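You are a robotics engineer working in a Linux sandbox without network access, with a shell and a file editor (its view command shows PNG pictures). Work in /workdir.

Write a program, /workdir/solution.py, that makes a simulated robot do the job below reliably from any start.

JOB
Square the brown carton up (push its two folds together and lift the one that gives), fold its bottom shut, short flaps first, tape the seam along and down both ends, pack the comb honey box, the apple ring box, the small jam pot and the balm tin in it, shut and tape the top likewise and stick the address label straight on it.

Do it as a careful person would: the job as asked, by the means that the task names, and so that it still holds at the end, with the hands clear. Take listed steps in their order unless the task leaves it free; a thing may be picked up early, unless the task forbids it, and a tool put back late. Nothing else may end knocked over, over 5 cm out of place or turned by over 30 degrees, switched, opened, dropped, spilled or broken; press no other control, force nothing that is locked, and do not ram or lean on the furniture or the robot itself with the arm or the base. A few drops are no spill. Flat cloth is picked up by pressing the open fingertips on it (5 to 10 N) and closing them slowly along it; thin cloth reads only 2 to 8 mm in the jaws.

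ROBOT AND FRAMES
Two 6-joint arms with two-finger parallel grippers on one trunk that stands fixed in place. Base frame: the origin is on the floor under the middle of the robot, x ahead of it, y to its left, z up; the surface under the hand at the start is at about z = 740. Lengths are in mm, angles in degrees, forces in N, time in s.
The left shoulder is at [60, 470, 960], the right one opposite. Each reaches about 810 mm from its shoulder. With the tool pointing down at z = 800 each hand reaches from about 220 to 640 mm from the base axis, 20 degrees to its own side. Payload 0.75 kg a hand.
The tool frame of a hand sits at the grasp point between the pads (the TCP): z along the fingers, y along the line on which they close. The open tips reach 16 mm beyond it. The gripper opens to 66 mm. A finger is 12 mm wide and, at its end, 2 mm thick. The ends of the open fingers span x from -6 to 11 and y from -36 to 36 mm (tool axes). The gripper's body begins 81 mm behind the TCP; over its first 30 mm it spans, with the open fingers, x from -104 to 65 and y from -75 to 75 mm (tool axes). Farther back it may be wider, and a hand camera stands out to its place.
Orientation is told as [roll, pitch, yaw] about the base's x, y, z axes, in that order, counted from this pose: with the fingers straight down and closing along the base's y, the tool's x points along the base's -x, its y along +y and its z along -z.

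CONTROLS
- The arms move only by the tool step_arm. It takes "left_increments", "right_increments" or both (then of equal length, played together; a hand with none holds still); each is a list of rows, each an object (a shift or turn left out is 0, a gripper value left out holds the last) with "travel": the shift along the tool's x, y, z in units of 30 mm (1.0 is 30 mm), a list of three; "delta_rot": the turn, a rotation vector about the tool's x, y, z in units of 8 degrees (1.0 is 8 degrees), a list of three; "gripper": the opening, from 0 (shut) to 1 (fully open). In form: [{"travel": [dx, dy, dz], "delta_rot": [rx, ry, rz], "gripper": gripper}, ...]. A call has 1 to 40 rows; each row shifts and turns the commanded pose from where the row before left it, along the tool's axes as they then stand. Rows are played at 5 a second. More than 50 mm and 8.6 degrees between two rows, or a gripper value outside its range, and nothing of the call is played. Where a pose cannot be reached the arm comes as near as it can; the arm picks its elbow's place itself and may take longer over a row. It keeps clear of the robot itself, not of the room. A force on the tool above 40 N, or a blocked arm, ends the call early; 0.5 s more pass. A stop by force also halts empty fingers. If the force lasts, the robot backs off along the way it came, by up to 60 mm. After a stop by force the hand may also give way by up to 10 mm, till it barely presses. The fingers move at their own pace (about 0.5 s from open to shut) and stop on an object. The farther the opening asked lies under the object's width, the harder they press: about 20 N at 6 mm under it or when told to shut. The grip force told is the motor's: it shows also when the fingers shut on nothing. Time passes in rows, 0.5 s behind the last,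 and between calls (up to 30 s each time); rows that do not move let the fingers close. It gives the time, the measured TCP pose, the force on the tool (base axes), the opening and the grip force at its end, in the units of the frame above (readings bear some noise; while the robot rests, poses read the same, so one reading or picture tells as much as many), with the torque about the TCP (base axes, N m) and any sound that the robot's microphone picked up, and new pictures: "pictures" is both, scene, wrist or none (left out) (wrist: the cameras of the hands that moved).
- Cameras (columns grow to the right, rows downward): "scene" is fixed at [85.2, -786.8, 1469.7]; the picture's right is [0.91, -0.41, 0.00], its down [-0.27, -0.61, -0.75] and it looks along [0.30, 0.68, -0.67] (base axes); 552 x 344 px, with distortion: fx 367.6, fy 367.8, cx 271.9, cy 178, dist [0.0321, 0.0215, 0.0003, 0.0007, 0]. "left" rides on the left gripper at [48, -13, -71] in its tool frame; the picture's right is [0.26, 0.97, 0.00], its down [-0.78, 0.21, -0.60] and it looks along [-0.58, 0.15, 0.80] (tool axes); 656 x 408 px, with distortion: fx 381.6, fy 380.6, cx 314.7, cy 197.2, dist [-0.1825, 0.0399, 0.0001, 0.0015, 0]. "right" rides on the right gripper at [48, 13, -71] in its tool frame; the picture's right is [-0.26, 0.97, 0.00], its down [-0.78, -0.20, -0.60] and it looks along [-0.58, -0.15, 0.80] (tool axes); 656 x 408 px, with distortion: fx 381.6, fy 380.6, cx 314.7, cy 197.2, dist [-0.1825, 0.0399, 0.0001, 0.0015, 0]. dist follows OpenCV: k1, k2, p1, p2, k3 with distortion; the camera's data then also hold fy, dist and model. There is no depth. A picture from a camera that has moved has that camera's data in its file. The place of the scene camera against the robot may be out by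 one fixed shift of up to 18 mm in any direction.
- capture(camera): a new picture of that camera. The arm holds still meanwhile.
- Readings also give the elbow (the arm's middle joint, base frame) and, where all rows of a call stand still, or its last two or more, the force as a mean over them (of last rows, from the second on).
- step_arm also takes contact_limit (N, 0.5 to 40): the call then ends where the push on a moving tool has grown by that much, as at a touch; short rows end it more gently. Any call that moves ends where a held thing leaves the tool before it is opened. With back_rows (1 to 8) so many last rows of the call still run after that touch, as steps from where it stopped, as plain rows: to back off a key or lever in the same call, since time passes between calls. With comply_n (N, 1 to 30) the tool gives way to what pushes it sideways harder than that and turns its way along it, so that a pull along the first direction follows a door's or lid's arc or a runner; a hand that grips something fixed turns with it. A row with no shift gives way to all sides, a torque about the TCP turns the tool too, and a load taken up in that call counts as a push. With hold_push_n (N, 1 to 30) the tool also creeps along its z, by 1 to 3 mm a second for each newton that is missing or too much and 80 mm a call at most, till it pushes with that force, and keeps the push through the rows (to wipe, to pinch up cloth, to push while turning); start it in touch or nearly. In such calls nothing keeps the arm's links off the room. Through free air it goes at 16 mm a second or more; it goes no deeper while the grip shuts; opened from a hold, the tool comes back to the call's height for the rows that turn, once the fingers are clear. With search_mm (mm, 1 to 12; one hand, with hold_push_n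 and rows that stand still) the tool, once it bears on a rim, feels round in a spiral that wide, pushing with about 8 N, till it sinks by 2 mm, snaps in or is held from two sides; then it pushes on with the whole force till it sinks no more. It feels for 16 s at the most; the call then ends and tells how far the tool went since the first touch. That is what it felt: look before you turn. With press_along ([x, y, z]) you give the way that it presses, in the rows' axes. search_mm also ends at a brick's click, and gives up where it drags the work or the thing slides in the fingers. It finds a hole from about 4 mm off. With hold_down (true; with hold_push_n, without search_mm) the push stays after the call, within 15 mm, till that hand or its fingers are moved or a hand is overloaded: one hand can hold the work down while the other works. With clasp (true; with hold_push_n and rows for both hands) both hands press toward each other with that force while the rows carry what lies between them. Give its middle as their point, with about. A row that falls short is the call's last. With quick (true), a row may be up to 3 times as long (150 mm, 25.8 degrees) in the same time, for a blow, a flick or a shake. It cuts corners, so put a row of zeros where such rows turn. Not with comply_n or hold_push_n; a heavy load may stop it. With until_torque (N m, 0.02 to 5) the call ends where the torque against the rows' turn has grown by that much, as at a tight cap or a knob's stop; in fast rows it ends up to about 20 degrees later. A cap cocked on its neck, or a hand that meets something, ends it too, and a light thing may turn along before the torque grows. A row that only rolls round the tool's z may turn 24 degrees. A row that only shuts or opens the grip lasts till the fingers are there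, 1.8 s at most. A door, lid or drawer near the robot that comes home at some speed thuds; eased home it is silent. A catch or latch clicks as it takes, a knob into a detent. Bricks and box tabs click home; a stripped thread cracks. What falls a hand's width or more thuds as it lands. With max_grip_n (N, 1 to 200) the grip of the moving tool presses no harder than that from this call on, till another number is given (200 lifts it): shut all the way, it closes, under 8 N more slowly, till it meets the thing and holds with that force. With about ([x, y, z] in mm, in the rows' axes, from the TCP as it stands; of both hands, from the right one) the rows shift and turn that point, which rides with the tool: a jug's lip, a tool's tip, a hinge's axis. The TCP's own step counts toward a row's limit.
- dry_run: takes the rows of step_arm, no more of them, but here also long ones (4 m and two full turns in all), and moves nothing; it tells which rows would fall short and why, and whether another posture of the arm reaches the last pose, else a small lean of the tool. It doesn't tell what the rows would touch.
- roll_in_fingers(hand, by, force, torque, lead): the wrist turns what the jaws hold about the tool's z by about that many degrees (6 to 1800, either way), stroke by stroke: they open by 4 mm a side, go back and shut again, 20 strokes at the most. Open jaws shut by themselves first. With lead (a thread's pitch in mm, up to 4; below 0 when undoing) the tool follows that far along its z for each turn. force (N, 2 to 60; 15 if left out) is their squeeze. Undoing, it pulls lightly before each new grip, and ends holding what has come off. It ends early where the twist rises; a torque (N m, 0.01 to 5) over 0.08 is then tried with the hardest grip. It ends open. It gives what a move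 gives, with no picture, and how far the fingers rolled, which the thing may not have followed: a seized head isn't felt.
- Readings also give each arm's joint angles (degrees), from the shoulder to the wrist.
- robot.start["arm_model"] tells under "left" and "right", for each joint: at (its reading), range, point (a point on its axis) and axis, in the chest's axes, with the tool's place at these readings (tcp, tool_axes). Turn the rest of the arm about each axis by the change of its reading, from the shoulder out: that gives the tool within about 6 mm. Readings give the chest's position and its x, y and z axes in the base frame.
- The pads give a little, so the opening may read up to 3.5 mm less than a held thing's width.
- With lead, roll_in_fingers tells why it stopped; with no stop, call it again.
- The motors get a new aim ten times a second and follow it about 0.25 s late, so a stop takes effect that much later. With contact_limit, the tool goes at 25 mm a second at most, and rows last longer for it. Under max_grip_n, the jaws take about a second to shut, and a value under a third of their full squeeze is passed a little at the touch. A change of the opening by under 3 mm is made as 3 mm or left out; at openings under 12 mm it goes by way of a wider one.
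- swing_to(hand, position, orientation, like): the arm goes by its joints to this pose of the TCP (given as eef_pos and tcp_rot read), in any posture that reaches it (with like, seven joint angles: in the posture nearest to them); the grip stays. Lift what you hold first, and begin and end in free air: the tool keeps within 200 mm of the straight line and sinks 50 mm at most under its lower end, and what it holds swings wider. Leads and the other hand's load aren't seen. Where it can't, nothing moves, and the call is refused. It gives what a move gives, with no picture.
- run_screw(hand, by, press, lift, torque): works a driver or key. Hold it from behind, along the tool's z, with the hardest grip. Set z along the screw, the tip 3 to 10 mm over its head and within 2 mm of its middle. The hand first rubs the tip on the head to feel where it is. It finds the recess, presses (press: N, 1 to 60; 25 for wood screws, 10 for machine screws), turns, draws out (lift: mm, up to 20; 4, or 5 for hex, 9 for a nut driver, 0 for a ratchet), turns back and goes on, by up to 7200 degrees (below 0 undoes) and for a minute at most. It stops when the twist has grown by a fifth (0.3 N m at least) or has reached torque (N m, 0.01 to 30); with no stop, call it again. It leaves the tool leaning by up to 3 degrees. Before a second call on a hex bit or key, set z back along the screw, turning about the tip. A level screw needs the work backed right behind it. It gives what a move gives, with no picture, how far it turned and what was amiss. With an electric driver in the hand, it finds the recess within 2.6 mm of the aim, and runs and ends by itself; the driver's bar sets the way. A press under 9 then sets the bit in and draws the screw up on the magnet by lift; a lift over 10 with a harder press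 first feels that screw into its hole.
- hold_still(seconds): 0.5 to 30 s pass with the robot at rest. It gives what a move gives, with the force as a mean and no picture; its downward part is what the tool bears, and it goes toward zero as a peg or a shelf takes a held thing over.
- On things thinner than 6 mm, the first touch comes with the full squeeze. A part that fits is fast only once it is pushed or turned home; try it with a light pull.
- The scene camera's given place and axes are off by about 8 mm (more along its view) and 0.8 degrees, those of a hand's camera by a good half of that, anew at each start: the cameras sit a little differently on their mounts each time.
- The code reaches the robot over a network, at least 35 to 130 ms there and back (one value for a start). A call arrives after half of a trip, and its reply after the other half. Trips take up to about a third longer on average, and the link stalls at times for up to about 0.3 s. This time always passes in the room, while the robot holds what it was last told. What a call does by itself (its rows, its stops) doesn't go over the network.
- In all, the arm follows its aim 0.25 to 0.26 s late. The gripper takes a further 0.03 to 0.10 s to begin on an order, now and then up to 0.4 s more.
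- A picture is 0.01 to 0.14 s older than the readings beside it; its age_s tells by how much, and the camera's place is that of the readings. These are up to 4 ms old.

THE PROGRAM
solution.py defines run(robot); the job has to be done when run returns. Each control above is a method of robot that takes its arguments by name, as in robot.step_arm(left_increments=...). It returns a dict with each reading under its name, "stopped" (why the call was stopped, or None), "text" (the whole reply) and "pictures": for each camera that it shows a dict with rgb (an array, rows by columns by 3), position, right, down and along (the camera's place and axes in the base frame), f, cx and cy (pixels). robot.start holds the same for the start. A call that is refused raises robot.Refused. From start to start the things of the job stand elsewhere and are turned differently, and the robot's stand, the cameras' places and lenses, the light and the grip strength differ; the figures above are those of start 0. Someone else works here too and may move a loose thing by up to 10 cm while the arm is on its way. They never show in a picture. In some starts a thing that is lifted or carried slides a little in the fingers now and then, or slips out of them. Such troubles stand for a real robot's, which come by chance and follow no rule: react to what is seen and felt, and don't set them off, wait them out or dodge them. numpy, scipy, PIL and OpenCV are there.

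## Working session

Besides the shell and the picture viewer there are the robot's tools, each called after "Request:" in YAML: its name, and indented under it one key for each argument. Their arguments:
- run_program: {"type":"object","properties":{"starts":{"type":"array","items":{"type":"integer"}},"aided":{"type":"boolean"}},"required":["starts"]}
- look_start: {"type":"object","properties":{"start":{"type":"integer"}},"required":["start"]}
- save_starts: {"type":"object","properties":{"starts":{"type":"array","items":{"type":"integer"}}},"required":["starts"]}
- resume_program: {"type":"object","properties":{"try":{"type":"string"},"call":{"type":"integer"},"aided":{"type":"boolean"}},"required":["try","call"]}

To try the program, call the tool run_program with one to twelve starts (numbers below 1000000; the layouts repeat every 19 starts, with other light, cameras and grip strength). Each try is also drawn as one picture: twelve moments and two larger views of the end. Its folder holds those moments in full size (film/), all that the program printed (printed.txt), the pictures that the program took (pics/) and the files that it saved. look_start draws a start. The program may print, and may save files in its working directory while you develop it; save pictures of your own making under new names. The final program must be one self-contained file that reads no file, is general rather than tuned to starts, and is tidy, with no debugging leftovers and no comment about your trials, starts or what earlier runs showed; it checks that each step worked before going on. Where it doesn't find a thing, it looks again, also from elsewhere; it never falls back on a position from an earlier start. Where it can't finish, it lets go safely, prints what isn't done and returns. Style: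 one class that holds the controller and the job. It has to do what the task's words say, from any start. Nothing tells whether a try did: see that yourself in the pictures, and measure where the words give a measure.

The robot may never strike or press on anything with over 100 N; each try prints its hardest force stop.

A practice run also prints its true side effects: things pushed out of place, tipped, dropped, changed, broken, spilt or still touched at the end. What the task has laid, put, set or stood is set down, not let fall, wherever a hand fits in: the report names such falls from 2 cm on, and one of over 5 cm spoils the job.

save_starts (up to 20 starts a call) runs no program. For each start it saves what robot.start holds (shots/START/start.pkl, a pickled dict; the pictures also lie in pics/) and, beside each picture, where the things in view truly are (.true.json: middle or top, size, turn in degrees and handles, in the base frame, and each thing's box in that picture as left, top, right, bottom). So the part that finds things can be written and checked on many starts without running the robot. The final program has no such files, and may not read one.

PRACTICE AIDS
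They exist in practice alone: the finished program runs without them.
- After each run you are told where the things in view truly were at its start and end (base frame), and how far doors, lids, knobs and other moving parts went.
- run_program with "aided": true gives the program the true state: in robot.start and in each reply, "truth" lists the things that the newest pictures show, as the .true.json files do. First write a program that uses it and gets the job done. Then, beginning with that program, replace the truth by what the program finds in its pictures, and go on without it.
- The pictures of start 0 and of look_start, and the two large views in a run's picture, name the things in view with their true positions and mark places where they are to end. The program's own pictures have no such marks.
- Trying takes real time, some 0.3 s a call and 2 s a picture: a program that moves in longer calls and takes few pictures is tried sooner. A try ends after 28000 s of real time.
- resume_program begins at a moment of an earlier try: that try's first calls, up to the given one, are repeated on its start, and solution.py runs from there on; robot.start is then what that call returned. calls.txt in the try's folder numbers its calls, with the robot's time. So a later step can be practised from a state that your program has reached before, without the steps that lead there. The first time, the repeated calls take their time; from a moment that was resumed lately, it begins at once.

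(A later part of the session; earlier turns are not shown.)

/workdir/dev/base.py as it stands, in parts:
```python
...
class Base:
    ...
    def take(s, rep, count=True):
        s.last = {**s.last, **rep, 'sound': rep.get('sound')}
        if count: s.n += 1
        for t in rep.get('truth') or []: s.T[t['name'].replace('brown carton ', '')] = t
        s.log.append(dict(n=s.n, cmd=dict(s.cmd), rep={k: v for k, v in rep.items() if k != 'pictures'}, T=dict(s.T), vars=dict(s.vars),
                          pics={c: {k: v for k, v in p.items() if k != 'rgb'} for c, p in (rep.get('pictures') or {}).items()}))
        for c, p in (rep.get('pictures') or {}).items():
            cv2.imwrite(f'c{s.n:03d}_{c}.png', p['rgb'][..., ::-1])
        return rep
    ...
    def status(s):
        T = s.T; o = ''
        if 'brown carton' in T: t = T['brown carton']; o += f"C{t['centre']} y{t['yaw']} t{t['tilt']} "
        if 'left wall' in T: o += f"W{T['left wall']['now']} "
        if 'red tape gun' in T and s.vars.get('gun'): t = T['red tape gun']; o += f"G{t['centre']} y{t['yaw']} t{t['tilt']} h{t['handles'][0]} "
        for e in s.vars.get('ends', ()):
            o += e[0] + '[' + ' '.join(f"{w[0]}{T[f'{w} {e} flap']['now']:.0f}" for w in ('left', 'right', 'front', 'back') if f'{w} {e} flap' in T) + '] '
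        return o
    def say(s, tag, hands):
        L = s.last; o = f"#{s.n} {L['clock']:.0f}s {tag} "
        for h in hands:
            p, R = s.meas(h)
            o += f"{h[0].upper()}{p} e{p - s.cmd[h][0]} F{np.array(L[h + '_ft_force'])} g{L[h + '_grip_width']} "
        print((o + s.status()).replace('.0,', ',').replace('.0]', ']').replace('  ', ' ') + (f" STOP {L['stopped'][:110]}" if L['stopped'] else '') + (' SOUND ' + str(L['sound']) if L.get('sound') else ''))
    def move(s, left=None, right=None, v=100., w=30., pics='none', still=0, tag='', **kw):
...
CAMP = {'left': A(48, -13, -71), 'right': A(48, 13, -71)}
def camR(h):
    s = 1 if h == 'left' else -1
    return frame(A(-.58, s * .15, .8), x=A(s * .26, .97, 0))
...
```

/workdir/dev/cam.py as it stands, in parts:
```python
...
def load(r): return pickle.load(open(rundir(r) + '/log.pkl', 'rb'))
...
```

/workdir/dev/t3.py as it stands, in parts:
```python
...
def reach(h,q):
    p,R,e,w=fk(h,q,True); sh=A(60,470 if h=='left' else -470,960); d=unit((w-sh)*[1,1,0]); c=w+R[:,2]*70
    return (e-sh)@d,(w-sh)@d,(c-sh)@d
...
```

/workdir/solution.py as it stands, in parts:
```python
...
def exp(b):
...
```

```bash
mkdir -p /workdir/src; cd /workdir/src; cat > a_head.py <<'E'
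"""Square a carton up, tape its bottom, pack it, tape its top and label it.

Lengths are in mm and angles in degrees. Poses are true poses in the base frame: the errors of the joint
readings and of the camera mounts are measured on the flat carton first and taken out from then on.
"""
from types import SimpleNamespace

import cv2
import numpy as np
from scipy.spatial.transform import Rotation

HANDS = ('left', 'right')
X, Y, Z = np.eye(3)
TABLE = 740.
OPEN = 66.
JOINT_RANGE = np.array([[-175, 175], [-104, 70], [2, 178], [-175, 175], [-105, 126], [-175, 175]])
JOINT_SAG = np.array([0, .55, -.2, 0, .2, 0])
JOINT_FRICTION = np.array([.17, .9, .35, .15, .2, .25])
TOOL_DOWN = np.diag([-1., 1., -1.])
TOOL_IN_WRIST = np.array([[0, 0, 1.], [0, 1, 0], [-1, 0, 0]])


def vec(*values):
    return np.array(values, float)


def unit(v):
    return np.asarray(v, float) / np.linalg.norm(v)


def turn(axis, degrees):
    """Rotation matrix about a unit axis."""
    return cv2.Rodrigues(np.asarray(axis, float) * np.radians(degrees))[0]


def turn_vector(rotation):
    return np.degrees(Rotation.from_matrix(rotation).as_rotvec())


def frame(z, x=None, y=None):
    """Axes with the given z and an x or y as near to the given one as can be."""
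    z = unit(z)
    y = unit(np.cross(z, np.cross(y, z) if x is None else x))
    return np.column_stack([np.cross(y, z), y, z])


def wrap(degrees, period=360.):
    return (degrees + period / 2) % period - period / 2


def shoulder(hand):
    return vec(60, 470 if hand == 'left' else -470, 960)


def forward(hand, q):
    """Tool position and axes for six joint angles."""
    side = -1 if hand == 'left' else 1
    upper = turn(Z, side * q[0]) @ turn(Y, q[1])
    lower = upper @ turn(Y, q[2] - 90)
    wrist = lower @ turn(X, side * q[3]) @ turn(Y, q[4]) @ turn(X, side * q[5])
    return shoulder(hand) + upper @ vec(59.5, 0, 300) + 300 * lower[:, 0] + 200 * wrist[:, 0], wrist @ TOOL_IN_WRIST


def inverse(hand, position, axes, like=None):
    """Joint angles for a tool pose, in the posture nearest to like; None beyond reach."""
    side = -1 if hand == 'left' else 1
    wrist = position - 200 * axes[:, 2] - shoulder(hand)
    out, span, upper = np.hypot(*wrist[:2]), np.linalg.norm(wrist), np.hypot(59.5, 300)
    if span > upper + 299:
        return None
    heading = np.degrees(np.arctan2(wrist[1], wrist[0]))
    lean = np.arctan2(out, wrist[2]) - np.arccos((upper ** 2 + span ** 2 - 300 ** 2) / (2 * upper * span))
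    dip = np.degrees(np.arctan2(upper * np.cos(lean) - wrist[2], out - upper * np.sin(lean)))
    lift = np.degrees(lean - np.arctan2(59.5, 300))
    m = (turn(Z, heading) @ turn(Y, dip)).T @ axes @ TOOL_IN_WRIST.T
    roll, bend, spin = np.degrees([np.arctan2(m[1, 0], -m[2, 0]), np.arccos(np.clip(m[0, 0], -1, 1)),
                                   np.arctan2(m[0, 1], m[0, 2])])
    arm = side * heading, lift, dip + 90 - lift
    postures = [vec(*arm, side * roll, bend, side * spin),
                vec(*arm, wrap(side * roll + 180), -bend, wrap(side * spin + 180))]
    return postures[0] if like is None else min(postures, key=lambda q: np.abs(q - like).sum())


def joint_margin(q):
    return -np.inf if q is None else np.minimum(q - JOINT_RANGE[:, 0], JOINT_RANGE[:, 1] - q).min()


class CartonJob:
    """The controller of both arms and the job that they do."""

    def __init__(self, robot):
        self.robot = robot
        self.reading = dict(robot.start)
        self.offset = {hand: np.zeros(6) for hand in HANDS}
        self.mount_error = {name: np.zeros(6) for name in HANDS + ('scene',)}
        self.mount = {}
        self.aim, self.goal, self.drift, self.trim = {}, {}, {}, {}
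        for hand in HANDS:
            self.restart_aim(hand)
            position, axes = self.read_pose(hand)
            picture = robot.start['pictures'][hand]
            self.mount[hand] = axes.T @ (picture['position'] - position), axes.T @ self.picture_axes(picture)
E
cat > b_motion.py <<'E'

    # ---------------------------------------------------------------- moving the arms

    def read_pose(self, hand):
        axes = Rotation.from_euler('xyz', self.reading[hand + '_tcp_rot'], degrees=True).as_matrix() @ TOOL_DOWN
        return vec(*self.reading[hand + '_eef_pos']), axes

    def read_joints(self, hand):
        rounded = vec(*self.reading[hand + '_joint angles'])[[0, 1, 3, 4, 5, 6]]
        fine = inverse(hand, *self.read_pose(hand), rounded)
        return rounded if fine is None or np.abs(fine - rounded).max() > .2 else (fine + rounded) / 2

    def pose(self, hand):
        """Where the tool truly is."""
        return forward(hand, self.read_joints(hand) + self.offset[hand])

    def goal_pose(self, hand):
        return forward(hand, self.goal[hand] + self.offset[hand])

    def force(self, hand):
        return vec(*self.reading[hand + '_ft_force'])

    def opening(self, hand):
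        return self.reading[hand + '_grip_width']

    def restart_aim(self, hand):
        """The robot's commanded pose is the measured one, as it is after a stop."""
        self.aim[hand] = self.read_pose(hand)
        self.goal[hand] = self.read_joints(hand)
        self.drift[hand] = np.zeros(6)
        self.trim[hand] = np.zeros(6)

    def anchor(self, hand):
        """Tell the arm an absolute pose, so that its commanded pose is known."""
        self.restart_aim(hand)
        self.reading.update(self.robot.swing_to(hand=hand, position=self.reading[hand + '_eef_pos'],
                                                orientation=self.reading[hand + '_tcp_rot']))

    def play(self, tracks, pictures='none', **options):
        """Play rows of (joint goal, opening) for one or both hands, leading sag and friction. True if not stopped."""
        aims = {hand: [] for hand in tracks}
        for hand, track in tracks.items():
            goal, drift, trim = self.goal[hand], self.drift[hand], self.trim[hand]
            for q, opening in track:
                drift = np.clip(drift + (q - goal) / .25, -1, 1)
                trim = trim * np.exp(-np.abs(q - goal).max() / 25)
                goal = q
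                aims[hand].append((*forward(hand, q + trim - JOINT_SAG + JOINT_FRICTION * drift), opening, (goal, drift, trim)))
        rows = []
        last = {hand: self.aim[hand] for hand in tracks}
        for step in zip(*aims.values()):
            step = dict(zip(aims, step))
            shift = {hand: step[hand][0] - last[hand][0] for hand in step}
            swing = {hand: turn_vector(last[hand][1].T @ step[hand][1]) for hand in step}
            parts = int(max(max(np.linalg.norm(shift[hand]) / 49, np.linalg.norm(swing[hand]) / 8.5) for hand in step)) + 1
            for _ in range(parts):
                rows.append({})
                for hand, (_, _, opening, state) in step.items():
                    position, axes = last[hand]
                    row = {'travel': (axes.T @ shift[hand] / parts / 30).tolist(), 'delta_rot': (swing[hand] / parts / 8).tolist()}
                    if opening is not None:
                        row['gripper'] = float(opening / OPEN)
                    last[hand] = position + shift[hand] / parts, axes @ turn(swing[hand], 1 / parts)
                    rows[-1][hand] = row, last[hand], state
        for first in range(0, len(rows), 40):
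            batch = rows[first:first + 40]
            increments = {hand + '_increments': [row[hand][0] for row in batch] for hand in tracks}
            self.reading.update(self.robot.step_arm(pictures=pictures if first + 40 >= len(rows) else 'none',
                                                    **increments, **options))
            for hand in tracks:
                _, self.aim[hand], (self.goal[hand], self.drift[hand], self.trim[hand]) = batch[-1][hand]
                if self.reading['stopped']:
                    self.restart_aim(hand)
            if self.reading['stopped']:
                return False
        return True

    def move(self, left=None, right=None, speed=150., spin=36., rest=0, **options):
        """Move in straight lines through waypoints (position, axes[, opening]); both hands keep in step."""
        ways = {hand: way if isinstance(way, list) else [way] for hand, way in zip(HANDS, (left, right)) if way is not None}
        tracks = {hand: [] for hand in ways}
        here = {hand: self.goal_pose(hand) for hand in ways}
        for index in range(max(map(len, ways.values()))):
            legs = {}
            for hand, way in ways.items():
                position, axes, opening = (*way[min(index, len(way) - 1)], None)[:3]
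                position = here[hand][0] if position is None else position
                axes = here[hand][1] if axes is None else axes
                legs[hand] = position - here[hand][0], turn_vector(here[hand][1].T @ axes), opening
            count = int(5 * max(max(np.linalg.norm(shift) / speed, np.linalg.norm(swing) / spin)
                                for shift, swing, _ in legs.values()) - 1e-6) + 1
            for hand, (shift, swing, opening) in legs.items():
                position, axes = here[hand]
                for share in np.arange(1, count + 1) / count:
                    here[hand] = position + share * shift, axes @ turn(swing, share)
                    before = (tracks[hand][-1][0] if tracks[hand] else self.goal[hand]) + self.offset[hand]
                    q = inverse(hand, *here[hand], before)
                    if joint_margin(q) < 0 or np.abs(q - before).max() > 70:
                        raise RuntimeError(f'the {hand} arm cannot reach {here[hand][0].round()}')
                    tracks[hand].append((q - self.offset[hand], opening))
        return self.play({hand: track + track[-1:] * rest for hand, track in tracks.items()}, **options)

    def move_joints(self, left=None, right=None, opening=None, rest=0, speed=220., **options):
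        """Move by the joints through lists of true joint angles."""
        ways = {hand: np.atleast_2d(way) - self.offset[hand] for hand, way in zip(HANDS, (left, right)) if way is not None}
        tracks = {hand: [] for hand in ways}
        here = {hand: self.goal[hand] for hand in ways}
        for index in range(max(map(len, ways.values()))):
            legs = {hand: way[min(index, len(way) - 1)] - here[hand] for hand, way in ways.items()}
            count = 1
            for hand, leg in legs.items():
                poses = [forward(hand, here[hand] + leg * share) for share in np.linspace(0, 1, 11)]
                for (p0, r0), (p1, r1) in zip(poses, poses[1:]):
                    count = max(count, int(50 * np.linalg.norm(p1 - p0) / speed) + 1,
                                int(50 * np.linalg.norm(turn_vector(r0.T @ r1)) / 40) + 1, int(np.abs(leg).max() / 14) + 1)
            for hand, leg in legs.items():
                tracks[hand] += [(here[hand] + leg * share, opening) for share in np.arange(1, count + 1) / count]
                here[hand] = here[hand] + leg
        return self.play({hand: track + track[-1:] * rest for hand, track in tracks.items()}, **options)

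    def settle(self, *hands, tolerance=1.5):
        """Trim the commands till the tools rest within tolerance of their goals."""
        for _ in range(3):
            off = [hand for hand in hands if np.linalg.norm(self.pose(hand)[0] - self.goal_pose(hand)[0]) > tolerance]
            if not off:
                return
            for hand in off:
                error = self.goal[hand] - self.read_joints(hand)
                error[np.abs(error) < vec(.06, .06, .08, .2, .2, .4)] = 0
                self.drift[hand] = np.where(error * self.drift[hand] < 0, self.drift[hand] + 1.2 * np.sign(error), self.drift[hand])
                self.trim[hand] = self.trim[hand] + .9 * error
            self.play({hand: [(self.goal[hand], None)] * 2 for hand in off})
E
cat > c_camera.py <<'E'

    # ---------------------------------------------------------------- cameras

    @staticmethod
    def picture_axes(picture):
        u, _, vt = np.linalg.svd(np.column_stack([picture['right'], picture['down'], picture['along']]))
        return u @ vt

    def shot(self, name):
        """The newest picture of a camera, with what is needed to place it."""
        picture = self.reading['pictures'][name]
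        shot = SimpleNamespace(name=name, rgb=picture['rgb'], dist=vec(*picture['dist']),
                               focal=vec(picture['f'], picture['fy']), middle=vec(picture['cx'], picture['cy']),
                               joints={hand: self.read_joints(hand) for hand in HANDS},
                               openings={hand: self.opening(hand) for hand in HANDS},
                               given=(vec(*picture['position']), self.picture_axes(picture)))
        return self.place(shot)

    def place(self, shot):
        """Give a shot its camera's true place."""
        error = self.mount_error[shot.name]
        if shot.name == 'scene':
            shot.eye, shot.axes = shot.given[0] + error[:3], turn(error[3:], 1) @ shot.given[1]
        else:
            position, axes = forward(shot.name, shot.joints[shot.name] + self.offset[shot.name])
            shot.eye = position + axes @ (self.mount[shot.name][0] + error[:3])
            shot.axes = axes @ turn(error[3:], 1) @ self.mount[shot.name][1]
        return shot

    def look(self, *names):
        """New shots from the named cameras, with the arms at rest."""
        hands = [name for name in names if name in HANDS]
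        if hands:
            self.play({hand: [(self.goal[hand], None)] for hand in hands}, pictures='both' if 'scene' in names else 'wrist')
        else:
            self.reading.update(self.robot.capture(camera='scene'))
        return [self.shot(name) for name in names]
E
cat > z_tail.py <<'E'
E
cat > /workdir/dev/devkit.py <<'E'

import pickle, base64, os, time, traceback
np.set_printoptions(precision=1, suppress=True, linewidth=220)
def print(*a):
    with open('out.txt', 'a') as f: f.write(' '.join(str(x) for x in a) + '\n')
def startno(): return int(os.getcwd().split('start')[-1].split('_')[0].split('/')[0])
def RPY(*a): return Rotation.from_euler('xyz', a, degrees=True).as_matrix() @ TOOL_DOWN
class Proxy:
    def __init__(s, robot): s.r = robot; s.start = robot.start; s.Refused = robot.Refused; s.n = 0; s.log = []; s.T = {}; s.note(robot.start, 'start', {}, 0); s.job = None
    def note(s, rep, name, kw, inc=1):
        s.n += inc
        for t in rep.get('truth') or []: s.T[t['name'].replace('brown carton ', '')] = t
        s.log.append(dict(n=s.n, call=name, kw={k: (len(v) if k.endswith('ments') else v) for k, v in kw.items()}, rep={k: v for k, v in rep.items() if k not in ('pictures', 'truth', 'arm_model')}, T=dict(s.T)))
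        for c, p in (rep.get('pictures') or {}).items(): cv2.imwrite(f'c{s.n:03d}_{c}.jpg', p['rgb'][..., ::-1], [1, 95])
        return rep
    def __getattr__(s, name): return lambda **kw: s.note(getattr(s.r, name)(**kw), name, kw)
class Dev(CartonJob):
    show = ''
    def __init__(s, robot):
        super().__init__(Proxy(robot)); s.shots = []; s.marks = {}
        if STATE:
            st = pickle.loads(base64.b64decode(STATE)); s.robot.n = st.pop('_n'); s.robot.T = {**st.pop('_T'), **s.robot.T}; s.__dict__.update(st)
            s.reading.update(robot.start)
    @property
    def T(s): return s.robot.T
    def mark(s, name):
        st = {k: v for k, v in s.__dict__.items() if k not in ('robot', 'shots', 'marks', 'reading')}
        st['reading'] = {k: v for k, v in s.reading.items() if k not in ('pictures', 'truth', 'arm_model', 'text')}
        s.marks[name] = pickle.dumps({**st, '_n': s.robot.n, '_T': s.T}); print(f'== mark {name} at call {s.robot.n}')
    def shot(s, name):
        sh = super().shot(name); sh.n = s.robot.n; sh.T = dict(s.T); s.shots.append(dict(sh.__dict__)); return sh
    def status(s):
        T = s.T; o = ''
        if 'C' in s.show and 'brown carton' in T: t = T['brown carton']; o += f"C{t['centre']} y{t['yaw']} t{t['tilt']} W{T.get('left wall', {}).get('now')} "
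        if 'G' in s.show and 'red tape gun' in T: t = T['red tape gun']; o += f"G{t['centre']} y{t['yaw']} t{t['tilt']} h{t['handles'][0]} "
        for e in ('bottom', 'top'):
            if e[0] in s.show: o += e[0] + '[' + ' '.join(f"{w[0]}{T[f'{w} {e} flap']['now']:.0f}" for w in ('left', 'right', 'front', 'back') if f'{w} {e} flap' in T) + '] '
        return o
    def play(s, tracks, **kw):
        ok = super().play(tracks, **kw); L = s.reading; o = f"#{s.robot.n} {L['clock']:.0f}s "
        s.robot.log[-1].update(aim=dict(s.aim), goal=dict(s.goal), drift=dict(s.drift), trim=dict(s.trim), offset=dict(s.offset), tracks={h: np.array([t[0] for t in tr]) for h, tr in tracks.items()})
        for h in tracks:
            p = s.pose(h)[0]; o += f"{h[0].upper()}{p.round().astype(int)} e{(p - s.goal_pose(h)[0]).round().astype(int)} F{s.force(h).round().astype(int)} g{s.opening(h):.0f} "
        o = ' '.join((o + s.status()).replace('.0,', ',').replace('.0]', ']').replace('.0 ', ' ').split()).replace('[ ', '[')
        extra = [l for l in L['text'].split('\n') if any(w in l for w in ('short', 'sound', 'clear of', 'slid', 'left the'))]
        print(o + (f" STOP {L['stopped'][:110]}" if L['stopped'] else '') + (' ' + ' '.join(extra)[:160] if extra else '')); return ok
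    def dump(s):
        pickle.dump(dict(log=s.robot.log, marks=s.marks, shots=s.shots, mount=s.mount, offset=s.offset, mount_error=s.mount_error), open('log.pkl', 'wb'))
STATE = None
def run(robot):
    s = Dev(robot)
    try: exp(s)
    except Exception: print(traceback.format_exc()[-1200:])
    finally: s.dump()
E
cat > /workdir/dev/mk.py <<'E'
import sys, pickle, base64, glob
core = ''.join(open(f).read() for f in sorted(glob.glob('/workdir/src/*.py')))
open('/workdir/dev/core.py', 'w').write(core)
if len(sys.argv) == 1: sys.exit()
if sys.argv[1] == 'final':
    open('/workdir/solution.py', 'w').write(core); sys.exit()
src = core + open('/workdir/dev/devkit.py').read() + '\n' + ''.join(open(f).read() for f in sys.argv[1].split(','))
if len(sys.argv) > 2:
    d = glob.glob(f'/workdir/runs/{sys.argv[2]}*')[0]; m = pickle.load(open(d + '/log.pkl', 'rb'))['marks'][sys.argv[3]]
    print(d, 'call', pickle.loads(m)['_n'])
    src += '\nSTATE = %r\n' % base64.b64encode(m).decode()
compile(src, 's', 'exec')
open('/workdir/solution.py', 'w').write(src)
E
cd /workdir/dev; python3 mk.py; cat > t4.py <<'E'
from core import *
from base import CAMP,camR,RPY
np.set_printoptions(precision=0, suppress=True, linewidth=200)
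def vp(h,eye,tg,upv,off=10):
    d=unit(vec(*tg)-eye); C=frame(d,y=-vec(*upv))@turn(X,-off); R=C@camR(h).T; p=eye-R@CAMP[h]; q=inverse(h,p,R); print(h,p,q,joint_margin(q))
vp('left',vec(330,180,1180),(420,170,740),(-1,0,0))
vp('left',vec(420,120,1120),(480,150,740),(-1,0.3,0))
vp('left',vec(280,200,1100),(320,160,740),(-1,0,0))
vp('right',vec(340,-520,1130),(380,-580,740),(-1,0,0))
vp('right',vec(400,-480,1130),(400,-560,740),(-1,-0.5,0))
vp('right',vec(330,-300,1180),(380,-260,740),(-1,0,0))
vp('left',vec(330,30,1150),(380,-130,740),(-1,0,0))
E
python3 t4.py
```

```text
left [ 359.  179. 1098.] [ 39.  21.  55.  11. 115.  28.] 11.081352142554266
left [ 445.  124. 1037.] None -inf
left [ 302.  191. 1017.] [40. 10. 89. 18. 94. 23.] 31.982730923796026
right [ 361. -533. 1047.] [ -5.   3.  92. -11. 105. -19.] 20.58401228593243
right [ 411. -492. 1045.] [  7.  15.  79. -21. 113. -35.] 13.452126972063624
right [ 352. -293. 1096.] [ 24.   7.  76.  13. 113.  12.] 13.21340828311682
left [ 352.    0. 1072.] None -inf
```

```bash
cd /workdir/dev; cat > e5.py <<'E'
VIEWS = {'left': [[39,21,55,11,113,28],[40,10,89,18,94,23],[23,47,66,79,89,50],[35,-7,129,95,52,33],[71,18,94,-15,22,146],[69,22,78,-18,66,-21],[48,15,94,5,30,-105],[29,33,78,45,59,-151]],
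         'right': [[24,7,76,13,113,12],[-5,3,92,-11,105,-19],[-50,8,128,55,96,49],[13,24,88,33,80,124],[40,-3,106,2,91,9],[-2,26,86,25,103,-68],[27,2,111,5,55,-143],[-42,-12,138,32,73,-136]]}
def exp(s):
    for h in HANDS: s.anchor(h)
    for k, (l, r) in enumerate(zip(VIEWS['left'], VIEWS['right'])):
        s.move_joints(l, r, rest=2, pictures='both' if k in (1, 7) else 'wrist')
        for h in HANDS + (('scene',) if k in (1, 7) else ()): s.shot(h)
    s.mark('seen')
    s.move_joints(VIEWS['left'][1], VIEWS['right'][1], rest=1)
    rng = np.random.default_rng(startno())
    for k in range(3):
        d = rng.uniform(-40, 40, 3) * (1, .3, .1)[k]
        s.move(*[(s.goal_pose(h)[0] + d, None) for h in HANDS]); s.settle(*HANDS)
E
cat > t5.py <<'E'
from core import *
exec(open('e5.py').read())
np.set_printoptions(precision=0, suppress=True, linewidth=200)
HULL=np.array([(0,36,16),(0,-36,16),(-110,0,-90),(-110,0,-135),(65,0,-71),(0,78,-70),(0,-78,-70),(0,0,-230)])
for k in range(8):
    P={h:np.array([(lambda p,R:p+HULL@R.T)(*forward(h,vec(*V[k])*(1-t)+vec(*V[k+1 if k<7 else 1])*t)) for t in np.linspace(0,1,20)]) for h,V in VIEWS.items()}
    print(k,[(P[h].min((0,1)),P[h].max((0,1))) for h in HANDS], np.linalg.norm(P['left'][:,:,None]-P['right'][:,None],axis=3).min().round())
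E
python3 t5.py; python3 mk.py e5.py
```

```text
0 [(array([266., 104., 991.]), array([ 501.,  270., 1320.])), (array([ 317., -598., 1029.]), array([ 522., -225., 1315.]))] 330.0
1 [(array([266.,  51., 880.]), array([ 567.,  287., 1226.])), (array([ 229., -734.,  896.]), array([ 509., -447., 1258.]))] 552.0
2 [(array([219.,  43., 880.]), array([ 567.,  340., 1131.])), (array([ 229., -734.,  896.]), array([ 530., -248., 1122.]))] 383.0
3 [(array([181., -83., 930.]), array([ 357.,  340., 1142.])), (array([ 236., -422.,  901.]), array([ 530., -188., 1224.]))] 146.0
4 [(array([181., -87., 938.]), array([ 351.,  103., 1192.])), (array([ 236., -499.,  909.]), array([ 542., -204., 1224.]))] 146.0
5 [(array([199., -86., 943.]), array([ 447.,  174., 1192.])), (array([ 272., -499.,  907.]), array([ 542., -217., 1170.]))] 245.0
6 [(array([274.,  23., 888.]), array([ 543.,  251., 1159.])), (array([ 182., -646.,  903.]), array([ 451., -217., 1170.]))] 245.0
7 [(array([266.,  63., 888.]), array([ 543.,  270., 1226.])), (array([ 182., -646.,  909.]), array([ 509., -447., 1258.]))] 546.0
```

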